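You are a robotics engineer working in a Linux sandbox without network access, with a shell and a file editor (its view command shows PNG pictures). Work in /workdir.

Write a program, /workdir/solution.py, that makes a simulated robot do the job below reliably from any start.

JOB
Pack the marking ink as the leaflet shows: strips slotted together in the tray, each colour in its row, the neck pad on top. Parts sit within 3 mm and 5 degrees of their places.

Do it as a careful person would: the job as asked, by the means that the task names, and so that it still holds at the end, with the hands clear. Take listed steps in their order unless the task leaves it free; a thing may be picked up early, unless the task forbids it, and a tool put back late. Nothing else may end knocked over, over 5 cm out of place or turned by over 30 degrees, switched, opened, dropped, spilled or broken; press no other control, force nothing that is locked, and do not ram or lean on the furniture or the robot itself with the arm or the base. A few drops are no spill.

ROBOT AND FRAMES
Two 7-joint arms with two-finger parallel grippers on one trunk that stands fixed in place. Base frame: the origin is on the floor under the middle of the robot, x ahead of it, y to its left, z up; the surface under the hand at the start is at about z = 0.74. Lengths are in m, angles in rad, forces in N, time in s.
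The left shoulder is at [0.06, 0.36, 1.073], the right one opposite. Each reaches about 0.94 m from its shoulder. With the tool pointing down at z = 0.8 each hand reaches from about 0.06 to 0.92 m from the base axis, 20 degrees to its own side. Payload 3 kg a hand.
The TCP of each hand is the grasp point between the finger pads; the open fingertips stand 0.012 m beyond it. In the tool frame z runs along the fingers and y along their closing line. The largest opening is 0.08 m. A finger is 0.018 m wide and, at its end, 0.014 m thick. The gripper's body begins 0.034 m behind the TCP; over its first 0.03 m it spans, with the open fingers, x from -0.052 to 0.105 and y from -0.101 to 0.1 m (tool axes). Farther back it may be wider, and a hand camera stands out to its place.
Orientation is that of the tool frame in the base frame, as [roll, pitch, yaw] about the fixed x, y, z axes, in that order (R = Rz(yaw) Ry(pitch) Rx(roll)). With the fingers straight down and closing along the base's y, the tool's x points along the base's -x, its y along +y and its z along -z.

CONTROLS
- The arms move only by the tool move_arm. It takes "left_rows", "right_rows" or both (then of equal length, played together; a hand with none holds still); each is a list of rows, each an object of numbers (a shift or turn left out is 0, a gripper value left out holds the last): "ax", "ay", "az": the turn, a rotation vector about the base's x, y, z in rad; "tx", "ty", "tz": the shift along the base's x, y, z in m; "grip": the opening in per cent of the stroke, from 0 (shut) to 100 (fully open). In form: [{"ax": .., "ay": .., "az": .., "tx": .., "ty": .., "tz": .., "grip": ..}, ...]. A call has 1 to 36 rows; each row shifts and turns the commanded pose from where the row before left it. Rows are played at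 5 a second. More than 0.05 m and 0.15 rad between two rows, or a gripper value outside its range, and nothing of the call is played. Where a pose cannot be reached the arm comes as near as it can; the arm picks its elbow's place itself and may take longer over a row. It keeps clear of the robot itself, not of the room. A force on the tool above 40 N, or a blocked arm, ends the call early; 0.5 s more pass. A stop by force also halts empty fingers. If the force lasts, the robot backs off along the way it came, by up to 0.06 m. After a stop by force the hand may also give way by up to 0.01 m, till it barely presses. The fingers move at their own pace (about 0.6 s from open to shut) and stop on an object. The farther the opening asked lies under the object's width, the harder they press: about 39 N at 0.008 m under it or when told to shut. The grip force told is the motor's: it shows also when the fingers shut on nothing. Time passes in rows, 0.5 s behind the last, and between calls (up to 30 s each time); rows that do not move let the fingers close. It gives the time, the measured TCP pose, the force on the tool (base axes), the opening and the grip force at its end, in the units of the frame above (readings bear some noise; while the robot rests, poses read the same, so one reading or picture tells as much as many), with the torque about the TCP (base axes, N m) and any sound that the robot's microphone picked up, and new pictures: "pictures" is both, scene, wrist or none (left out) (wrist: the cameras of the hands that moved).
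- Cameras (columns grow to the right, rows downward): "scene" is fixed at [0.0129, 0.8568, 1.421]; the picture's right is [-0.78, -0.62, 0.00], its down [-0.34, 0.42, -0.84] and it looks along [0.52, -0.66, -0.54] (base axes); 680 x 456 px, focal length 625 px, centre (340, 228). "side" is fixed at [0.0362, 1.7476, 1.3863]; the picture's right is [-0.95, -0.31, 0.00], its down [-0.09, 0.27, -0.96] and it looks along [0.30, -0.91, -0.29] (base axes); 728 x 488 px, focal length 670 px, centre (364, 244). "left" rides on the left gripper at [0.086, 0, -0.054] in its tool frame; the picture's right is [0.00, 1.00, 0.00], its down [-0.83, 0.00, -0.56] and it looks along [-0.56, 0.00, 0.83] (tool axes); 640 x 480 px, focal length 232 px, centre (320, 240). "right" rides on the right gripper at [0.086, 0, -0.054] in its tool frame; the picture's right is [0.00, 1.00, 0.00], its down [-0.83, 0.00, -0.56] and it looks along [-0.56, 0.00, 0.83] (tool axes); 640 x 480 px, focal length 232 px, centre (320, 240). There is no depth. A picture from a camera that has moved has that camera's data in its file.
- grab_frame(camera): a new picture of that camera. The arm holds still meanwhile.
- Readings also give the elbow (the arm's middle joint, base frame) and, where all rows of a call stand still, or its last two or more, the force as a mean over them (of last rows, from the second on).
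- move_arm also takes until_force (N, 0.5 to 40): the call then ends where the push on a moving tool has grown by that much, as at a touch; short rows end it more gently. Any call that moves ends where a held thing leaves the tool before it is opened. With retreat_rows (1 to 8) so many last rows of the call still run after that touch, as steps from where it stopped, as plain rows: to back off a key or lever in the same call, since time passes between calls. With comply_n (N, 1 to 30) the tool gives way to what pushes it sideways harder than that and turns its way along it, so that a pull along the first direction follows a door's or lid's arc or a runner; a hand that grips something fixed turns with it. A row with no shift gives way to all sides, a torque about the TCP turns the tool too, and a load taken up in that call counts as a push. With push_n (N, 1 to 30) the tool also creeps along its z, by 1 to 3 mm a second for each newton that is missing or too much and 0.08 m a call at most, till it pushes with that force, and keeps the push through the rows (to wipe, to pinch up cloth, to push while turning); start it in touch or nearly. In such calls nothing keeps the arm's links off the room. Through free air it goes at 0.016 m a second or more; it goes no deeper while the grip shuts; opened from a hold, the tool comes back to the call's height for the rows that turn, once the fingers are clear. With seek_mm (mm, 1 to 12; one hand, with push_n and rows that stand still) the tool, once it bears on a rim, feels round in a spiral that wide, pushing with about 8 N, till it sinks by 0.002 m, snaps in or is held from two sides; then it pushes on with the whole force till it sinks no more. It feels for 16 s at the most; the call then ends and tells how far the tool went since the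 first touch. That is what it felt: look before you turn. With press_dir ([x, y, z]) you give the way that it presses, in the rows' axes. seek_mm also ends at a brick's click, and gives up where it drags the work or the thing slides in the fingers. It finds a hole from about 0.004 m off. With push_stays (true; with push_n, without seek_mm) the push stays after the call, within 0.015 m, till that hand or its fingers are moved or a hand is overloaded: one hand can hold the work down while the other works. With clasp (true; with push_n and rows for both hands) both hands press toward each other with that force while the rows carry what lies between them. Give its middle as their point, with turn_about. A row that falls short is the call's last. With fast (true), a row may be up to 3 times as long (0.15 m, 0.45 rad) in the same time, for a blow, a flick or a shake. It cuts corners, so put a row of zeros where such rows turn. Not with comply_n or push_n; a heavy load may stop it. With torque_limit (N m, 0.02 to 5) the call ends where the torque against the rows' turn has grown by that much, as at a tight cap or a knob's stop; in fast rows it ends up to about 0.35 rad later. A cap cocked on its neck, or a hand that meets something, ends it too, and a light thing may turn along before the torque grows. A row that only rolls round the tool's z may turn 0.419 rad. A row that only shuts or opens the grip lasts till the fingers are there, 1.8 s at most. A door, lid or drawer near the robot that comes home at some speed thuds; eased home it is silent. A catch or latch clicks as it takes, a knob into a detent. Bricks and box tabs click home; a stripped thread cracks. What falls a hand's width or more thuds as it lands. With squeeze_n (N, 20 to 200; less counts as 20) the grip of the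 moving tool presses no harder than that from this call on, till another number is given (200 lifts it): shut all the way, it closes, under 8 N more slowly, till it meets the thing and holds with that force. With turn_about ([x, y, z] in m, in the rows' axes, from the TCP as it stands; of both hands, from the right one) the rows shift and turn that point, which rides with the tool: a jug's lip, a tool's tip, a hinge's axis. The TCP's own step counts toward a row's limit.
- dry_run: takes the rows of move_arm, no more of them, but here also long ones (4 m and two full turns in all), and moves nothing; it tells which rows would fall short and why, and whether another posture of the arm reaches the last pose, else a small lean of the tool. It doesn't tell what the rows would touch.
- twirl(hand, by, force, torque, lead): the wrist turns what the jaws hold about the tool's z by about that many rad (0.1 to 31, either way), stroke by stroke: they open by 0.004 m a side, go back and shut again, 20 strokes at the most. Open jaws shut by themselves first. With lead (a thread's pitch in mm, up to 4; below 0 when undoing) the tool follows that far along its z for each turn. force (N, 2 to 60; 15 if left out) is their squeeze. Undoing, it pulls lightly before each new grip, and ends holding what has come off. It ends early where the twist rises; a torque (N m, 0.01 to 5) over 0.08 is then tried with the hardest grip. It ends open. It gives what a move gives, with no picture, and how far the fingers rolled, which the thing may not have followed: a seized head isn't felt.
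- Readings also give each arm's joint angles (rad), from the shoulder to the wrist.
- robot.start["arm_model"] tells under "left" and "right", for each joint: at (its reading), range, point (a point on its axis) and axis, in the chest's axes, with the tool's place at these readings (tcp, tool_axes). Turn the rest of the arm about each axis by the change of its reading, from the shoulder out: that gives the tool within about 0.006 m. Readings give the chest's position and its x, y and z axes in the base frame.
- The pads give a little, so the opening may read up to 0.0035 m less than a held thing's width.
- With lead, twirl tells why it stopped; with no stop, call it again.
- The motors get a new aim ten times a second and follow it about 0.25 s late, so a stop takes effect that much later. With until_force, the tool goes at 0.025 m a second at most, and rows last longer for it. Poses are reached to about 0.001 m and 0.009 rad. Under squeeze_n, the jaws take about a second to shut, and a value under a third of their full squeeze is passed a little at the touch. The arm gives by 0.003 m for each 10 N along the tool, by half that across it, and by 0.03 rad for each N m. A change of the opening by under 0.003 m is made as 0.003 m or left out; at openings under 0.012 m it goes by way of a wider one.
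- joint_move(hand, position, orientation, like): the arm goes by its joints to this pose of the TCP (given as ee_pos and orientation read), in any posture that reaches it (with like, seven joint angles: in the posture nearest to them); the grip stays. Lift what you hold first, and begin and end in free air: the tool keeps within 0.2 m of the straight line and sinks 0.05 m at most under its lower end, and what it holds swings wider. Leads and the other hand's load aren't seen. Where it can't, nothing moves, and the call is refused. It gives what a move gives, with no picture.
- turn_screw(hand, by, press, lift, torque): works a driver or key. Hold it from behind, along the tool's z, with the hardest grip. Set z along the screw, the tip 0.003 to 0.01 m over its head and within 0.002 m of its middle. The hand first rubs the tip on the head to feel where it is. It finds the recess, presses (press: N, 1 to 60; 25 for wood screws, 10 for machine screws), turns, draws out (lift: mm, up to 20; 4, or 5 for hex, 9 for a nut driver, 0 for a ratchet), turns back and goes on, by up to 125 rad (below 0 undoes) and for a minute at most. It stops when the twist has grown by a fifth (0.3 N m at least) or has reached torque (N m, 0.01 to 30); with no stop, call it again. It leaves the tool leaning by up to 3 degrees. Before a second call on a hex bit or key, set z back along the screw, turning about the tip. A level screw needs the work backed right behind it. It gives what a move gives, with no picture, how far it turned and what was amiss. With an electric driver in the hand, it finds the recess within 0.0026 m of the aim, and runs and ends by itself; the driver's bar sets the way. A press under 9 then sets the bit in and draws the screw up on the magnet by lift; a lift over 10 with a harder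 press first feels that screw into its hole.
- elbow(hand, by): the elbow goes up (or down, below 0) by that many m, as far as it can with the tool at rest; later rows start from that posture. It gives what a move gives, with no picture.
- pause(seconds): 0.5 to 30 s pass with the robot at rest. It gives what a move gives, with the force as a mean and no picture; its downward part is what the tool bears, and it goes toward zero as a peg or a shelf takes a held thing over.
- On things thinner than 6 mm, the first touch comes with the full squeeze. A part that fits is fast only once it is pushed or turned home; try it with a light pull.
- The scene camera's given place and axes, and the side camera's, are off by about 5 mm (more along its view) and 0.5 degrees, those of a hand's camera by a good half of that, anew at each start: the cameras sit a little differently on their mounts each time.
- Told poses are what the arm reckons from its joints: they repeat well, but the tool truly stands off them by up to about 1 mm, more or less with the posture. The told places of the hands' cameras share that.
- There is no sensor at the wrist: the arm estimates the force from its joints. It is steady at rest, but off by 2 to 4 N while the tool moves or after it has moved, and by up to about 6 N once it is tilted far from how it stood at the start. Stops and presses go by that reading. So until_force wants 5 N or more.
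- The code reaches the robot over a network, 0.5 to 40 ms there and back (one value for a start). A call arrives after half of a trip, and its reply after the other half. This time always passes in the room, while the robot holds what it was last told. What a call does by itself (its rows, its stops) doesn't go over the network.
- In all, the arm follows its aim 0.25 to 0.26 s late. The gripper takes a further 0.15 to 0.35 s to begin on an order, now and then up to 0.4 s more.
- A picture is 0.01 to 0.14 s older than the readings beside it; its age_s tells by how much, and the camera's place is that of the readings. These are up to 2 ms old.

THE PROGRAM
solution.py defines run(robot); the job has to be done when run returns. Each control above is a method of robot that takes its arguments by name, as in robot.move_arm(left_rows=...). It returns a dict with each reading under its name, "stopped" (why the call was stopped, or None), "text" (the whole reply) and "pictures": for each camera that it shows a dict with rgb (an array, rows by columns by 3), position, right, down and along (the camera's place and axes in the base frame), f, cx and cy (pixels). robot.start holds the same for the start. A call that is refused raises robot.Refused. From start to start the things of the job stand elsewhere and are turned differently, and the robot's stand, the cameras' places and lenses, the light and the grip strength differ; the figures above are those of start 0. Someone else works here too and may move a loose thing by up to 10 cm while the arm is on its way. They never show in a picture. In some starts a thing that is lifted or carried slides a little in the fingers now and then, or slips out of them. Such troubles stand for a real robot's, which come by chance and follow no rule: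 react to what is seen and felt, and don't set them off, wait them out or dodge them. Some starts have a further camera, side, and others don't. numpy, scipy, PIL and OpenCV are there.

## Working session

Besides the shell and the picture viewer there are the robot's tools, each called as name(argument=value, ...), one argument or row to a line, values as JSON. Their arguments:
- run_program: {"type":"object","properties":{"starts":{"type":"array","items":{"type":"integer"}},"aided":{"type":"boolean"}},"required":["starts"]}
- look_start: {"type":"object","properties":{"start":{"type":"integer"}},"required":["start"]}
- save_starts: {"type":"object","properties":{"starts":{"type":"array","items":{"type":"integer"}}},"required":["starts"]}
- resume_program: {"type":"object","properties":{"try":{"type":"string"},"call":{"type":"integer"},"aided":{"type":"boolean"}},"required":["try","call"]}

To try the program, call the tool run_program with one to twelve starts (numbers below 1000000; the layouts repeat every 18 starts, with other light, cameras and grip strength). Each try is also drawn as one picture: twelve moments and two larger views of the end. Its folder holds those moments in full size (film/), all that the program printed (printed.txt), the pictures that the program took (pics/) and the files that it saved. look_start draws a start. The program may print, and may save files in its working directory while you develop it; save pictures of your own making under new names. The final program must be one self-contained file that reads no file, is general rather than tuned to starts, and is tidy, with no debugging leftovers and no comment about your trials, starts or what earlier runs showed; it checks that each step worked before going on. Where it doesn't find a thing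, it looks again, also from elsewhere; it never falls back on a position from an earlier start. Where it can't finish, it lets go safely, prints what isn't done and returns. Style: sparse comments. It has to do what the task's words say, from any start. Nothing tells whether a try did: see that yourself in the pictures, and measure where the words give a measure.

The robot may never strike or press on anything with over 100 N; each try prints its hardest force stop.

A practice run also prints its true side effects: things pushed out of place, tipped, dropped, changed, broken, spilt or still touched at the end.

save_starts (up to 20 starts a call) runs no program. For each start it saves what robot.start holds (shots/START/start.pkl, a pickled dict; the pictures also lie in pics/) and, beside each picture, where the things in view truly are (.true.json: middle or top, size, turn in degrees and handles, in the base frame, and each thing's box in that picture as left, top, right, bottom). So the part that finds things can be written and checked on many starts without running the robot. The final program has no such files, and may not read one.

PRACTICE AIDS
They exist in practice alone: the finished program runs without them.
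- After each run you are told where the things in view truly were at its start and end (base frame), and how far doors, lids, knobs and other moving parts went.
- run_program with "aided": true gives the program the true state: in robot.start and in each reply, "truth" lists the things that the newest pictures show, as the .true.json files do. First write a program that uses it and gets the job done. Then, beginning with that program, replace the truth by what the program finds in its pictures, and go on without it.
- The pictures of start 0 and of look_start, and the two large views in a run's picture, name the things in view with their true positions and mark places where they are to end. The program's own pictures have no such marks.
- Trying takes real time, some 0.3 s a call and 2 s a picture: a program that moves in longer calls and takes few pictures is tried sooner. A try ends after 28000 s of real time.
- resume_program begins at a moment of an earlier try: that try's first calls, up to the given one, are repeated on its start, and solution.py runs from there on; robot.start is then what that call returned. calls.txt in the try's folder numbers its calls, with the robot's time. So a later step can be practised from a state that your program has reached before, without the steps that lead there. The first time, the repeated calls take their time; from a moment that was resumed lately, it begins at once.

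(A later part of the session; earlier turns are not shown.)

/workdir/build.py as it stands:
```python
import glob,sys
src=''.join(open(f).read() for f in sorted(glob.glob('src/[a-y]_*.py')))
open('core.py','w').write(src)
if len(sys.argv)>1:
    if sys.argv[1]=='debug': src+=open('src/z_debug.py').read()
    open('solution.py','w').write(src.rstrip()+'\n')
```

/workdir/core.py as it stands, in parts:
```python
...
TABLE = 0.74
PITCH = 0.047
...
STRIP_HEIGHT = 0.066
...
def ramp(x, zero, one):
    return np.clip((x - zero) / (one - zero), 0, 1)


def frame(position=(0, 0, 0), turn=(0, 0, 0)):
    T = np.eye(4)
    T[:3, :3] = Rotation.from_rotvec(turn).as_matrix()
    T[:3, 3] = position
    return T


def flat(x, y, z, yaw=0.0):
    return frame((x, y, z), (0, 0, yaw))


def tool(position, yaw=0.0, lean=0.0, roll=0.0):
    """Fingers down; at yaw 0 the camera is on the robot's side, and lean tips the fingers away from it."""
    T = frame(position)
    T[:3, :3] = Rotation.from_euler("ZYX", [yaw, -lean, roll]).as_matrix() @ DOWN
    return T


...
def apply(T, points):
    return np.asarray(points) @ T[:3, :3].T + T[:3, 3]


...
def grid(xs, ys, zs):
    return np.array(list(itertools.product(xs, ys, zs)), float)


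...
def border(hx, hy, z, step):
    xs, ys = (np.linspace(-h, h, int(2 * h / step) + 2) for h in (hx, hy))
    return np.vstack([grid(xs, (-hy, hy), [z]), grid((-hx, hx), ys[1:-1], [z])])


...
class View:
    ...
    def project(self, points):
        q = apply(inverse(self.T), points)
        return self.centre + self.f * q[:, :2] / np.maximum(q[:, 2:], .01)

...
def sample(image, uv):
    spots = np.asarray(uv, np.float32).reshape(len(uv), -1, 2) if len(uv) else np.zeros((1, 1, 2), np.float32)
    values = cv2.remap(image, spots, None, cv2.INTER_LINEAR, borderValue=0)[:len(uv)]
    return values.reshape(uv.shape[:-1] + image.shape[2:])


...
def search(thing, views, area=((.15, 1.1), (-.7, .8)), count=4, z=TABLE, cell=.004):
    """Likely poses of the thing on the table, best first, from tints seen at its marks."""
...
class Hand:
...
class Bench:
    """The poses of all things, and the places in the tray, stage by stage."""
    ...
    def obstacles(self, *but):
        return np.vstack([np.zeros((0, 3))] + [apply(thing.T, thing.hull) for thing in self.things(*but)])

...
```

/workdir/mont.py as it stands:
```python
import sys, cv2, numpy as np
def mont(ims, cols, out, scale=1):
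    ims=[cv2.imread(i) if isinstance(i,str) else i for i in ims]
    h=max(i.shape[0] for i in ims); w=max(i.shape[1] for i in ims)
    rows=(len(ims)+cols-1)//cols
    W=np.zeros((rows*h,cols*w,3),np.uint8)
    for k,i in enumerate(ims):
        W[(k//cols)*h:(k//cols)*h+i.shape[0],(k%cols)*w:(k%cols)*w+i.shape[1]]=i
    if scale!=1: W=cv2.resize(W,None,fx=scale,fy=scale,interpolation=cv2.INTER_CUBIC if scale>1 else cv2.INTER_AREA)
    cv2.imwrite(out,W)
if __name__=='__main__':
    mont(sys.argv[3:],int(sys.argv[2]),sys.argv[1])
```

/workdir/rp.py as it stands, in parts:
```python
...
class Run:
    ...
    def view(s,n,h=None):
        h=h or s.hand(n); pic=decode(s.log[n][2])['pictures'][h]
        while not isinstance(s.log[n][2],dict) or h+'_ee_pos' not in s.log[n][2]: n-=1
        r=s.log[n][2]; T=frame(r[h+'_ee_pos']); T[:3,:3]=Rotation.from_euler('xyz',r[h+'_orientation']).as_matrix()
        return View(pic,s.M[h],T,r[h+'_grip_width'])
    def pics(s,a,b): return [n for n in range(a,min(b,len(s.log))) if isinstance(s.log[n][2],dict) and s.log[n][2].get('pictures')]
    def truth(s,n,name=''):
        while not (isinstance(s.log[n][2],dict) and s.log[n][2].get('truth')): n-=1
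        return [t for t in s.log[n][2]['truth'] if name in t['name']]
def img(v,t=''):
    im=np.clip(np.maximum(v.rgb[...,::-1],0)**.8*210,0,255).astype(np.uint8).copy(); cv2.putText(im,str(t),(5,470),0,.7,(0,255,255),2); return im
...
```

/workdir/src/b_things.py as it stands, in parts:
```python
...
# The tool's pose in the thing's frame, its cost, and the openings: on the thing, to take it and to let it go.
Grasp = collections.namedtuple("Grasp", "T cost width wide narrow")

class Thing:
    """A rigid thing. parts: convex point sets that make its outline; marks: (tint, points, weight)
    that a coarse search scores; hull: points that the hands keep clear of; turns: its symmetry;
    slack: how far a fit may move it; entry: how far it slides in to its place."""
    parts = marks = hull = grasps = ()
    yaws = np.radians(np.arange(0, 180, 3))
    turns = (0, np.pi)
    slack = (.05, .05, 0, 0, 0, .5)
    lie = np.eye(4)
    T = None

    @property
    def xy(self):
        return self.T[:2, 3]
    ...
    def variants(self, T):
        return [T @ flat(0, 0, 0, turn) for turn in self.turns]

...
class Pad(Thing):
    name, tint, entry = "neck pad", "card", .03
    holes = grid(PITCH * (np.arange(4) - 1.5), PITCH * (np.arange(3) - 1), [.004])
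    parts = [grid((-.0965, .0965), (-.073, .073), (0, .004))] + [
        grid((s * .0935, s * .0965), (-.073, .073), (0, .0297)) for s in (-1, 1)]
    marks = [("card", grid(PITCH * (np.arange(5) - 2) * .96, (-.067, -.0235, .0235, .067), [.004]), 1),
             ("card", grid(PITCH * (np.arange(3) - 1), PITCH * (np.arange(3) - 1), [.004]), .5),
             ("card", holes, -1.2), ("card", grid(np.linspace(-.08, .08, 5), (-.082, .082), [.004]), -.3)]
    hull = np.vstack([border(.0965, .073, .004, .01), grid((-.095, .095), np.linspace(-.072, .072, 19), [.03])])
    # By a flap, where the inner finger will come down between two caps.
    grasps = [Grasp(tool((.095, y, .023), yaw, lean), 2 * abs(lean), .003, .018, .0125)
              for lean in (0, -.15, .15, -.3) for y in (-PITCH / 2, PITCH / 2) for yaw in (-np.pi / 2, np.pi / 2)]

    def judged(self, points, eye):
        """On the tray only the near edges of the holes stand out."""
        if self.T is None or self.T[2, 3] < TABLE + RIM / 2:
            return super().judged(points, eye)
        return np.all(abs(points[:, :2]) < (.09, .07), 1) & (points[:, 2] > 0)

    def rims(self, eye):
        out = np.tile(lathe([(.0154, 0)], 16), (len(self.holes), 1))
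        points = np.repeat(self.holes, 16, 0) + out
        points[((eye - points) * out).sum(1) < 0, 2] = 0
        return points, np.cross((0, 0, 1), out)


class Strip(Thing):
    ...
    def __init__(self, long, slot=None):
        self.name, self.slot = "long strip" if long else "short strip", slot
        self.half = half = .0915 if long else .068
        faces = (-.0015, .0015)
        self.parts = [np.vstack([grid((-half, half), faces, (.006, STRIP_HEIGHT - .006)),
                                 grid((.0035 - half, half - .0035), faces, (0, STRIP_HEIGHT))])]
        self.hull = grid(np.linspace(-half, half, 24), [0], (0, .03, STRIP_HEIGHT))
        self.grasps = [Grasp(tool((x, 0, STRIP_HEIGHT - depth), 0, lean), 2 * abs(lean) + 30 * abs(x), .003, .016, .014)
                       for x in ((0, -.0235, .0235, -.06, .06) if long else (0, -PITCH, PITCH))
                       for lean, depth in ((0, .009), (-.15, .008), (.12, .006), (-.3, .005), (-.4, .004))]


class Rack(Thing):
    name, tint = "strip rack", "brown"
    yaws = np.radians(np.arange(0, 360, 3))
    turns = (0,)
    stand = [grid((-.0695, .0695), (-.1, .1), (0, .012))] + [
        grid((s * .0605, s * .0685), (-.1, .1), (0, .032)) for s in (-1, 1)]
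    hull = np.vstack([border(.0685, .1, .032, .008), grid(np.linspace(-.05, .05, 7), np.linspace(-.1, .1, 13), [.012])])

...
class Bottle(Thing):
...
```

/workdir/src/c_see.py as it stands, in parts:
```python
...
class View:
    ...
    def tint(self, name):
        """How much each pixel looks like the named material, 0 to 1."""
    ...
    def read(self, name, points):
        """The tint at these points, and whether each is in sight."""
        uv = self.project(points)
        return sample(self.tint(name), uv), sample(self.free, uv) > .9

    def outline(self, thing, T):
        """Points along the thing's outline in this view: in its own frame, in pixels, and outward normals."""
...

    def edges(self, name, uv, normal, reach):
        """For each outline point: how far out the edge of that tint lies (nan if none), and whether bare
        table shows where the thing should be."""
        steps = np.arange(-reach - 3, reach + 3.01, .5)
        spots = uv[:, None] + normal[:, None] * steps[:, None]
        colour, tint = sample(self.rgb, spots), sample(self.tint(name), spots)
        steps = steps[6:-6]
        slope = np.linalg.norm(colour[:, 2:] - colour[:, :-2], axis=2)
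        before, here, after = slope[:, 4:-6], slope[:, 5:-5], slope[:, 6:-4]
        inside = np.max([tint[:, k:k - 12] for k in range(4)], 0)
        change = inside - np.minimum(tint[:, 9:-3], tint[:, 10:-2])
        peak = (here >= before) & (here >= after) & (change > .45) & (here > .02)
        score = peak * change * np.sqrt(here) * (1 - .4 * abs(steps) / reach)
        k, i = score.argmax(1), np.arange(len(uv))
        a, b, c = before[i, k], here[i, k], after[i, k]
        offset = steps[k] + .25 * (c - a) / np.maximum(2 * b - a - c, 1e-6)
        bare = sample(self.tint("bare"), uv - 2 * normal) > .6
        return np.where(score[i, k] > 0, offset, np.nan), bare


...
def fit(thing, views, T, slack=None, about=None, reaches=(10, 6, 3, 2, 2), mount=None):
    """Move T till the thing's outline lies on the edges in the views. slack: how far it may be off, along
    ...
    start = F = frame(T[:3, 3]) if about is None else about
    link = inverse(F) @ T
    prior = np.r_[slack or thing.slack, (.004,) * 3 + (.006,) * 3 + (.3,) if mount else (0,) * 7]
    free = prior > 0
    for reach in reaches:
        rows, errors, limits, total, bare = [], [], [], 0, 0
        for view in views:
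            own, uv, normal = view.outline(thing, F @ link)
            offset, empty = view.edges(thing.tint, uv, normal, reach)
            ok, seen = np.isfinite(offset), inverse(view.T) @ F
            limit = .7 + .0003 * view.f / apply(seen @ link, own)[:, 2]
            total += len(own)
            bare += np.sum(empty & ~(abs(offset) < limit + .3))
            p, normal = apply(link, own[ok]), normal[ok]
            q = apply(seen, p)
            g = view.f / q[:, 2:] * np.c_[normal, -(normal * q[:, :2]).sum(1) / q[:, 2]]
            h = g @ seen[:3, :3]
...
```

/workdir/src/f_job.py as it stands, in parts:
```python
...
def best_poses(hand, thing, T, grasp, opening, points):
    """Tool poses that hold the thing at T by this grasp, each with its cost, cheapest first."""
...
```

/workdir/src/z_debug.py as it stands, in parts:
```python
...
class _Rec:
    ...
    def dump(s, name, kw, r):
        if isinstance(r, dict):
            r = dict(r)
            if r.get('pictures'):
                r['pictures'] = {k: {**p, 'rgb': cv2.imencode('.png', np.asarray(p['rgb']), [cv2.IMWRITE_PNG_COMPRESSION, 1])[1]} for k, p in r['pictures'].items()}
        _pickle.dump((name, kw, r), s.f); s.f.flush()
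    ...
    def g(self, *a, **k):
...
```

```bash
cd /workdir && grep -E "DROP|FAIL" runs/013_*/dbg.txt | cut -c10-75; python - <<'E'
from rp import *
ims=[]
for s in range(30,35):
    R=Run(f'013_start{s}')
    for l in R.txt.splitlines():
        if l.startswith('DROP'):
            a,b=map(int,l.split()[1:3]); ns=R.pics(a+1,b+1)
            im=img(R.view(ns[2]))[0:330,110:550].copy(); cv2.putText(im,f'{s}:{a}',(5,25),0,.8,(0,255,255),2); ims.append(cv2.resize(im,(352,264)))
mont(ims,4,'v/a.png')
E
```

```text
start30/dbg.txt:DROP 24 29 long strip 2 8 [([0.614, 0.249, 0.773],
start30/dbg.txt:DROP 36 41 long strip 2 28 [([0.614, 0.249, 0.773]
start30/dbg.txt:DROP 48 53 short strip 11 15 [([0.614, 0.249, 0.77
start30/dbg.txt:DROP 60 65 short strip 0 15 [([0.614, 0.249, 0.773
start30/dbg.txt:FAIL Trouble('the strip rack is not where it was')
start31/dbg.txt:FAIL Trouble('stopped in row 4 (left hand): the he
start31/dbg.txt:FAIL Trouble('something is in the way at the long 
start31/dbg.txt:FAIL Trouble('something is in the way at the long 
start31/dbg.txt:FAIL Trouble('something is in the way at the long 
start31/dbg.txt:FAIL Trouble('something is in the way at the long 
start32/dbg.txt:DROP 46 51 short strip 4 13 [([0.579, 0.252, 0.762
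start32/dbg.txt:DROP 58 63 short strip 5 13 [([0.571, 0.245, 0.76]
start32/dbg.txt:DROP 70 76 short strip 0 16 [([0.571, 0.245, 0.76]
start33/dbg.txt:DROP 35 40 long strip 7 15 [([0.639, 0.192, 0.811]
start33/dbg.txt:DROP 47 52 short strip 3 6 [([0.639, 0.192, 0.811]
start33/dbg.txt:DROP 59 64 short strip 3 6 [([0.639, 0.192, 0.811]
start33/dbg.txt:DROP 71 76 short strip 0 7 [([0.639, 0.193, 0.812]
start34/dbg.txt:DROP 46 51 short strip 5 11 [([0.6, 0.106, 0.774],
start34/dbg.txt:DROP 58 63 short strip 0 11 [([0.6, 0.106, 0.774],
start34/dbg.txt:DROP 70 75 short strip 6 11 [([0.6, 0.106, 0.774],
```

View /workdir/v/a.png

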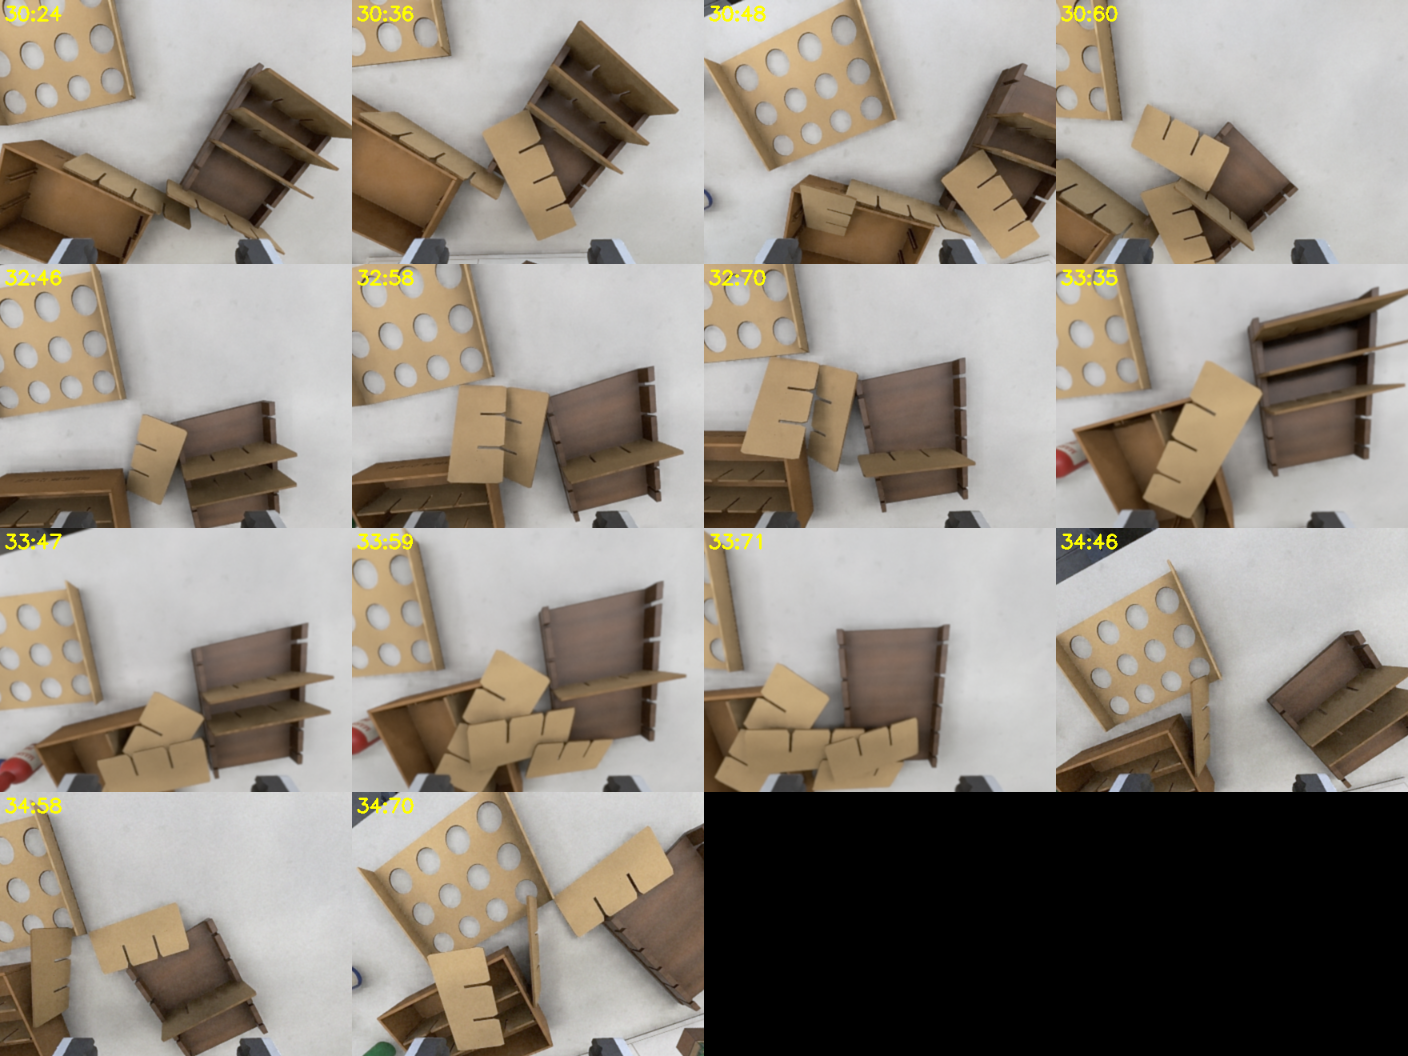

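```bash
cd /workdir && python -c "
import cv2; print(cv2.__version__, hasattr(cv2,'approxPolyN'))"; cat t10.py | head -20; python - <<'E'
from rp import *
R=Run('013_start33'); ns=R.pics(36,41); v=R.view(ns[2])
t=[t for t in R.truth(40,'long') if t['tilt']>2][0]; print(t)
# rectify the long strip lying on the tray, and the short one, to measure the slots
def rect(v,T,half):
    xs=np.arange(-half-.01,half+.01,.0002); zs=np.arange(.076,-.01,-.0002)
    P=np.stack(np.broadcast_arrays(xs[None],0.,zs[:,None]),-1)
    im=sample(v.rgb,v.project(apply(T,P.reshape(-1,3))).reshape(P.shape[:2]+(2,)))
    im=np.clip(im[...,::-1]*220,0,255).astype(np.uint8).copy()
    for x in np.arange(-.09,.091,.01): cv2.line(im,(int((x+half+.01)/.0002),0),(int((x+half+.01)/.0002),12),(0,0,255),1)
    for z in np.arange(0,.07,.01): cv2.line(im,(0,int((.076-z)/.0002)),(12,int((.076-z)/.0002)),(0,0,255),1)
    return im
T=flat(*t['centre'][:2],t['centre'][2]+.0015,np.radians(t['yaw']))@frame(turn=(np.pi/2,0,0))@frame((0,0,-.033))
a=rect(v,T,.0915)
R=Run('013_start34'); ns=R.pics(71,76); v=R.view(ns[2]); t=[t for t in R.truth(75,'short')][-1]; print(t)
T=flat(*t['centre'][:2],t['centre'][2]+.0015,np.radians(t['yaw']))@frame(turn=(np.pi/2,0,0))@frame((0,0,-.033))
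b=rect(v,T,.0915)
cv2.imwrite('v/a.png',np.vstack([a,b]))
E
```

```text
4.12.0 True
import pickle,sys,time,cv2,numpy as np
from core import *
from mont import mont
def draw(v,things):
    im=np.clip(v.rgb[...,::-1]*200,0,255).astype(np.uint8).copy(); im[v.free<.5]//=2
    for t in things:
        own,uv,n=v.outline(t,t.T); o,b=v.edges(t.tint,uv,n,2)
        for p,oo,bb in zip(uv,o,b): cv2.circle(im,tuple(p.round().astype(int)),0,(0,255,0) if abs(oo)<1 else (0,0,255) if bb else (0,255,255),2 if 0 else 1)
    return im
if __name__=='__main__':
  for s in map(int,sys.argv[1:]):
    log,tr=pickle.load(open(f'runs/005_start{s}/log.pkl','rb')); M={'left':Mount(),'right':Mount()}
    V=[(tag,a,View(pic,M[a],T,w)) for tag,a,pic,T,w in log]
    sv=[v for tag,a,v in V if tag=='survey']; out=[]; things=[]
    t0=time.time()
    for th in (Tray(),Rack(),Pad(),Leaflet()):
        ms=[fit(th,sv,T) for T in search(th,sv,count=3)]
        out.append(th.name+' '+' '.join(f'[{m.T[0,3]:.3f},{m.T[1,3]:.3f},{np.degrees(heading(m.T)):.0f} h{m.hits} s{m.share:.2f} c{m.clash:.2f}]' for m in ms))
        if ms: th.T=ms[0].T; things.append(th)
    for ink in INKS:
{'name': 'long strip', 'centre': [0.639, 0.192, 0.811], 'size': [0.183, 0.003, 0.066], 'yaw': -41.0, 'tilt': 90, 'foot_top_z': [0.81, 0.813]}
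{'name': 'short strip', 'centre': [0.613, 0.004, 0.811], 'size': [0.136, 0.003, 0.066], 'yaw': -18.0, 'tilt': 90, 'foot_top_z': [0.81, 0.813]}
```

View /workdir/v/a.png

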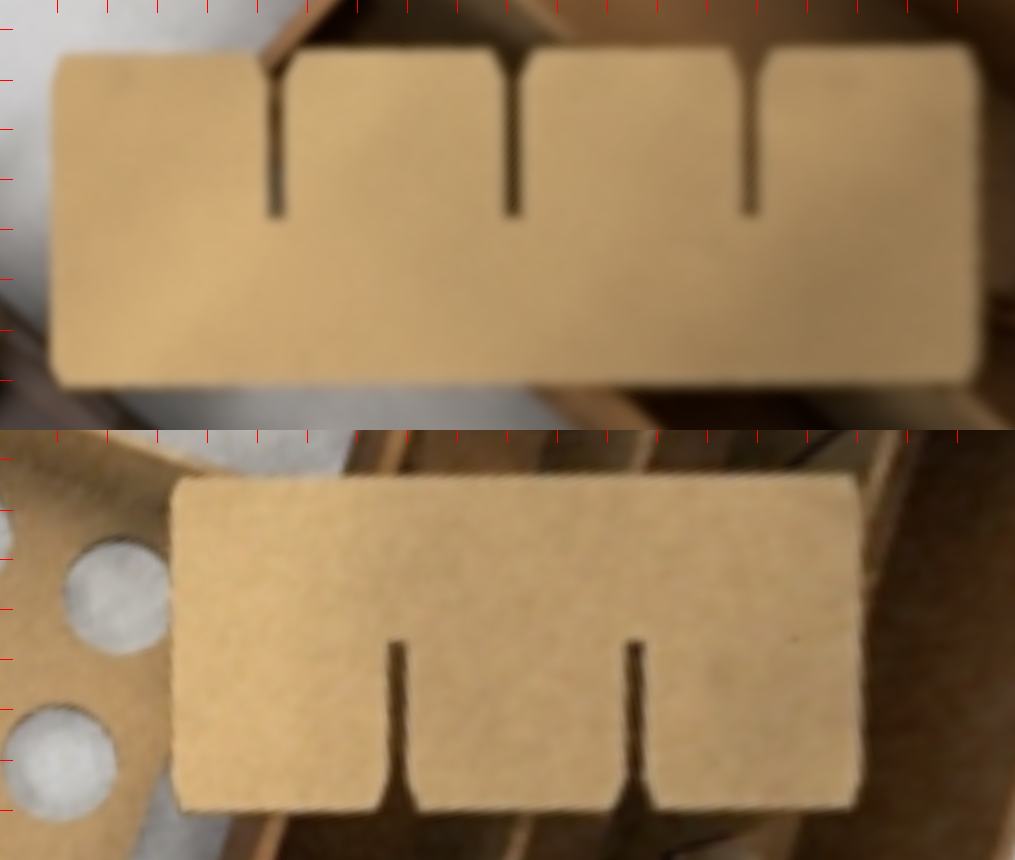

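```bash
cd /workdir && python - <<'E'
p='src/b_things.py'; s=open(p).read()
s=s.replace('''    slack: how far a fit may move it; entry: how far it slides in to its place."""
    parts = marks = hull = grasps = ()
''','''    slack: how far a fit may move it; entry: how far it slides in to its place; astray: it does not
    stand as it should, and may be seen against any ground."""
    parts = marks = hull = grasps = ()
    astray = False
''')
s=s.replace('''        self.hull = grid(np.linspace(-half, half, 24), [0], (0, .03, STRIP_HEIGHT))
''','''        self.hull = grid(np.linspace(-half, half, 24), [0], np.linspace(0, STRIP_HEIGHT, 6))
        self.face = grid((-half, half), [0], (0, STRIP_HEIGHT))[[0, 1, 3, 2]]
        self.gaps = grid((-PITCH, 0, PITCH) if long else (-PITCH / 2, PITCH / 2), [0],
                         .033 + np.linspace(.003, .026, 8) * (1 if long else -1))
''')
s=s.replace('''(-.4, .004))]

''','''(-.4, .004))]

    def rims(self, eye):
        if abs(eye[1]) < .35 * np.linalg.norm(eye):
            return super().rims(eye)
        toward = np.array([0, np.sign(eye[1]), 0])
        out = np.repeat([(1, 0, 0), (-1, 0, 0)], len(self.gaps), 0)
        return np.tile(self.gaps, (2, 1)) + .0018 * out + .0015 * toward, np.cross(toward, out)

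''',1)
s=s.replace('''    hull = np.vstack([border(.0965, .073, .004, .01), grid((-.095, .095)''','''    face = grid((-.0935, .0935), (-.073, .073), [.004])[[0, 1, 3, 2]]
    hull = np.vstack([border(.0965, .073, .004, .01), grid((-.095, .095)''')
open(p,'w').write(s)
p='src/c_see.py'; s=open(p).read()
s=s.replace('''    def edges(self, name, uv, normal, reach):
        """For each outline point: how far out the edge of that tint lies (nan if none), and whether bare
        table shows where the thing should be."""''','''    def edges(self, thing, uv, normal, reach):
        """For each outline point: how far out the thing's edge lies (nan if none), and whether bare
        table shows where the thing should be."""''')
s=s.replace("sample(self.tint(name), spots)\n        steps","sample(self.tint(thing.tint), spots)\n        steps")
s=s.replace('''        change = inside - np.minimum(tint[:, 9:-3], tint[:, 10:-2])
''','''        change = inside - np.minimum(tint[:, 9:-3], tint[:, 10:-2]) * (ramp(here, .06, .02) if thing.astray else 1)
''')
s=s.replace("view.edges(thing.tint, uv","view.edges(thing, uv")
s=s.replace('''            normal_dummy''','')
s=s.rstrip()+'''


def card_poses(thing, view):
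    """Poses at which the thing's face would fill an evenly coloured patch of card in this view."""
    logs = np.log(view.rgb + .05)
    slope = np.linalg.norm(np.dstack(np.gradient(logs, axis=(0, 1))), axis=2)
    lens = np.array([[view.f, 0, view.centre[0]], [0, view.f, view.centre[1]], [0, 0, 1]])
    for limit in (.03, .05, .09):
        even = (slope < limit) & (view.tint("card") * view.free > .5)
        _, labels, stats, _ = cv2.connectedComponentsWithStats(even.astype(np.uint8), connectivity=4)
        for label in 1 + np.flatnonzero(stats[1:, cv2.CC_STAT_AREA] > 400):
            patch = cv2.dilate((labels == label).astype(np.uint8), np.ones((3, 3), np.uint8), iterations=2)
            hull = cv2.convexHull(cv2.findNonZero(patch)).astype(np.float32)
            if len(hull) < 4:
                continue
            quad, middle = cv2.approxPolyN(hull, 4).reshape(4, 2), thing.face.mean(0)
            for corners in (quad, np.roll(quad, 1, 0), quad[::-1], np.roll(quad, 1, 0)[::-1]):
                _, turn, shift = cv2.solvePnP(thing.face - middle, corners.copy(), lens, None, flags=cv2.SOLVEPNP_SQPNP)
                T = view.T @ frame(shift[:, 0], turn[:, 0]) @ frame(-middle)
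                face = apply(T, thing.face)
                if np.abs(view.project(face) - corners).max() < .06 * np.sqrt(patch.sum()) and (
                        abs(face[:, 2] - TABLE - .075).max() < .105):
                    yield T


'''
open(p,'w').write(s)
E
sed -i 's/v.edges(t.tint,/v.edges(t,/' t10.py; python build.py; cat > t33.py <<'E'
from rp import *
import time,sys
def cases():
    yield Run('012_start12'),69,83,'short strip'
    for s in range(30,35):
        R=Run(f'013_start{s}')
        for l in R.txt.splitlines():
            if l.startswith('DROP'):
                a,b=map(int,l.split()[1:3]); yield R,a+1,b+1,' '.join(l.split()[3:5])
def slots(strip,views,T):
    own,uv,nn=[],[],[]; hit=tot=0
    for v in views:
        own,uv,n=v.outline(strip,T); k=(abs(own[:,0])<strip.half-.01)&(abs(own[:,2]-.033)<.028)
        if k.sum(): o,_=v.edges(strip,uv[k],n[k],2); hit+=np.sum(abs(o)<1.3); tot+=k.sum()
    return hit/max(tot,1),hit
if __name__=='__main__':
  for R,a,b,name in cases():
    V=[R.view(n) for n in R.pics(a,b)]; tr=R.truth(b-1,name); st=Strip(name[0]=='l'); st.astray=True
    before=[t['centre'] for t in R.truth(a-9,name)]
    me=max(tr,key=lambda t:min(np.linalg.norm(np.subtract(t['centre'],c)) for c in before))
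    t0=time.time(); P=[]
    for v in V:
        for T in card_poses(st,v):
            if all(np.abs(apply(T,st.face)-apply(U,st.face)).max()>.008 for Q in P for U in st.variants(Q)): P.append(T)
    M=[fit(st,V,T,(.02,)*3+(.2,)*3,frame(apply(T,(0,0,.033))),(12,8,5,3,2,2)) for T in P]
    M.sort(key=lambda m:-m.merit); out=[]; seen=[]
    for m in M:
        c=apply(m.T,(0,0,.033)); d=np.linalg.norm(c-me['centre']); k=min(np.linalg.norm(c-t['centre']) for t in tr)
        if any(np.linalg.norm(c-q)<.004 for q in seen): continue
        seen.append(c)
        if d<.01 or k>.005: out.append('%s%.0f s%.2f c%.2f h%d sl%.2f'%('*' if d<.01 else '',d*1000,m.share,m.clash,m.hits,slots(st,V,m.T)[0]))
    print(R.d[-2:],a,name[0],'t%d'%me['tilt'],len(P),'%.0fs'%(time.time()-t0),' | '.join(out[:3]))
E
python t33.py
```

```text
12 69 s t73 32 3s *3 s0.93 c0.00 h1203 sl0.99 | 123 s0.75 c0.00 h760 sl0.22 | 102 s0.69 c0.00 h705 sl0.25
30 25 l t6 2 1s 167 s0.57 c0.01 h449 sl0.00 | 79 s0.23 c0.04 h236 sl0.01
30 37 l t90 8 1s *2 s0.94 c0.00 h1058 sl1.00 | 374 s0.74 c0.00 h40 sl0.00 | 191 s0.29 c0.00 h244 sl0.02
30 49 s t90 16 1s *1 s0.92 c0.00 h592 sl1.00 | 99 s0.86 c0.00 h580 sl0.97 | 98 s0.79 c0.01 h571 sl0.93
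30 61 s t85 25 2s *2 s0.96 c0.01 h836 sl1.00 | 119 s0.83 c0.00 h671 sl1.00 | 132 s0.62 c0.02 h231 sl0.00
32 47 s t74 22 1s *2 s0.94 c0.01 h743 sl0.99 | 283 s0.67 c0.02 h249 sl0.25 | 139 s0.54 c0.00 h397 sl0.02
32 59 s t90 26 2s *2 s0.94 c0.00 h838 sl0.99 | 124 s0.86 c0.00 h478 sl0.00 | 119 s0.65 c0.00 h386 sl0.00
32 71 s t11 26 2s *2 s0.75 c0.00 h568 sl0.03 | 168 s0.70 c0.00 h439 sl0.00 | 229 s0.54 c0.02 h344 sl0.25
33 36 l t90 9 1s *3 s0.89 c0.00 h1152 sl1.00 | 712 s0.63 c0.00 h26 sl0.00 | 801 s0.26 c0.00 h43 sl0.02
33 48 s t90 23 1s 106 s0.83 c0.00 h502 sl0.00 | 175 s0.70 c0.03 h437 sl0.00 | 160 s0.49 c0.00 h352 sl0.00
33 60 s t102 19 1s *3 s0.84 c0.00 h633 sl0.93 | 213 s0.67 c0.01 h423 sl0.00 | 323 s0.47 c0.04 h216 sl0.19
33 72 s t98 18 1s 492 s0.55 c0.00 h46 sl0.00 | 350 s0.44 c0.00 h48 sl0.00 | 411 s0.42 c0.07 h99 sl0.14
34 47 s t12 10 1s *1 s0.93 c0.00 h591 sl0.92 | 179 s0.46 c0.00 h345 sl0.02 | 94 s0.40 c0.03 h156 sl0.00
34 59 s t99 23 1s *2 s0.93 c0.00 h811 sl1.00 | 194 s0.53 c0.00 h387 sl0.02 | 587 s0.89 c0.00 h42 sl0.00
34 71 s t90 15 1s *3 s0.95 c0.00 h879 sl1.00 | 99 s0.49 c0.22 h189 sl0.00 | 289 s0.34 c0.26 h177 sl0.18
```

```bash
cd /workdir && python - <<'E'
p='src/b_things.py'; s=open(p).read()
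s=s.replace('''Grasp = collections.namedtuple("Grasp", "T cost width wide narrow")''','''# The fingers feel their way on by `deeper` before they close.
Grasp = collections.namedtuple("Grasp", "T cost width wide narrow deeper", defaults=[0])''')
s=s.replace('''(-.4, .004))]

''','''(-.4, .004))]
        # For a strip that has fallen: by its faces anywhere round its border, or else by both long edges.
        along = np.linspace(.011 - half, half - .011, 5)
        for lean in np.arange(-5, 7) * np.pi / 6:
            x, z = -np.sign(round(np.sin(lean), 1)), np.sign(round(np.cos(lean), 1))
            spots = grid([x * along[-1]] if x else along, [0], .033 + .022 * np.array([z] if z else (-1, 0, 1)))
            self.grasps += [Grasp(tool(spot, 0, lean), 3, .003, .016, .014) for spot in spots]
        for x, side, lean in itertools.product(along, (-1, 1), (0, -.4, .25)):
            T = frame((x, 0, .033), (side * np.pi / 2, 0, 0)) @ tool((0, 0, .009 * abs(np.sin(lean)) + .0005), 0, lean)
            self.grasps.append(Grasp(T @ frame((0, 0, -.012)), 5 + 2 * abs(lean), STRIP_HEIGHT, .08, .08, .008))

''',1)
open(p,'w').write(s)
E
python build.py; cat > t34.py <<'E'
from t33 import *
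import types
class Rob: start=None
def hands(R):
    rb=Rob(); rb.start=R.log[0][2]; return [Hand(rb,n) for n in('left','right')]
def known(R,a):
    b=Bench()
    for t in (b.tray,b.rack,b.pad,b.leaflet):
        x=re.search(r'locate %s \((.*?)\)'%t.name,R.txt).group(1).split(','); t.T=flat(*map(float,x[:3]),np.radians(float(x[3])))
    tr=R.truth(a,'strip'); b.rack.strips=[s for s in b.rack.strips if any(np.linalg.norm(apply(b.rack.T@s.slot,(0,0,.033))-t['centre'])<.008 for t in tr)]
    b.bottles=[Bottle('red',flat(*t['centre'][:2],TABLE)) for t in R.truth(0,'bottle') if 'ink' in t['name']]
    return b
if __name__=='__main__':
  out=[]
  for R,a,b,name in cases():
    V=[R.view(n) for n in R.pics(a,b)]; tr=R.truth(b-1,name); st=Strip(name[0]=='l'); st.astray=True
    before=[t['centre'] for t in R.truth(a-9,name)]
    me=max(tr,key=lambda t:min(np.linalg.norm(np.subtract(t['centre'],c)) for c in before))
    P=[T for v in V for T in card_poses(st,v) if np.linalg.norm(apply(T,(0,0,.033))-me['centre'])<.025]
    M=[fit(st,V,T,(.02,)*3+(.2,)*3,frame(apply(T,(0,0,.033))),(12,8,5,3,2,2)) for T in P[:12]]
    if not M: continue
    st.T=max(M,key=lambda m:m.merit).T; B=known(R,b-1); pts=B.obstacles(); res=[]
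    for h in hands(R):
        n=[sum(len(best_poses(h,st,st.T,g,g.wide,pts)) for g in st.grasps if lo<=g.cost<hi) for lo,hi in((0,2.99),(3,3.01),(5,9))]
        res.append(n)
    out.append((st.T,name,B))
    print(R.d[-2:],a,name[0],'normal tilt %.0f z %.3f'%(np.degrees(np.arccos(abs(st.T[2,1]))),me['centre'][2]),res)
  pickle.dump(out,open('strays.pkl','wb'))
E
python t34.py
```

```text
12 69 s normal tilt 32 z 0.778 [[0, 0, 8], [0, 0, 0]]
30 37 l normal tilt 0 z 0.775 [[0, 0, 8], [0, 0, 0]]
30 49 s normal tilt 37 z 0.787 [[0, 7, 3], [0, 6, 3]]
30 61 s normal tilt 19 z 0.765 [[0, 0, 7], [0, 0, 4]]
32 47 s normal tilt 20 z 0.762 [[0, 0, 2], [0, 0, 3]]
32 59 s normal tilt 36 z 0.781 [[0, 0, 19], [0, 0, 19]]
32 71 s normal tilt 90 z 0.797 [[0, 16, 0], [0, 0, 0]]
33 36 l normal tilt 1 z 0.811 [[0, 0, 12], [0, 0, 12]]
33 60 s normal tilt 26 z 0.773 [[0, 0, 11], [0, 0, 0]]
34 47 s normal tilt 78 z 0.774 [[6, 3, 0], [6, 3, 0]]
34 59 s normal tilt 11 z 0.749 [[0, 0, 9], [0, 0, 2]]
34 71 s normal tilt 1 z 0.811 [[0, 0, 29], [0, 0, 30]]
```

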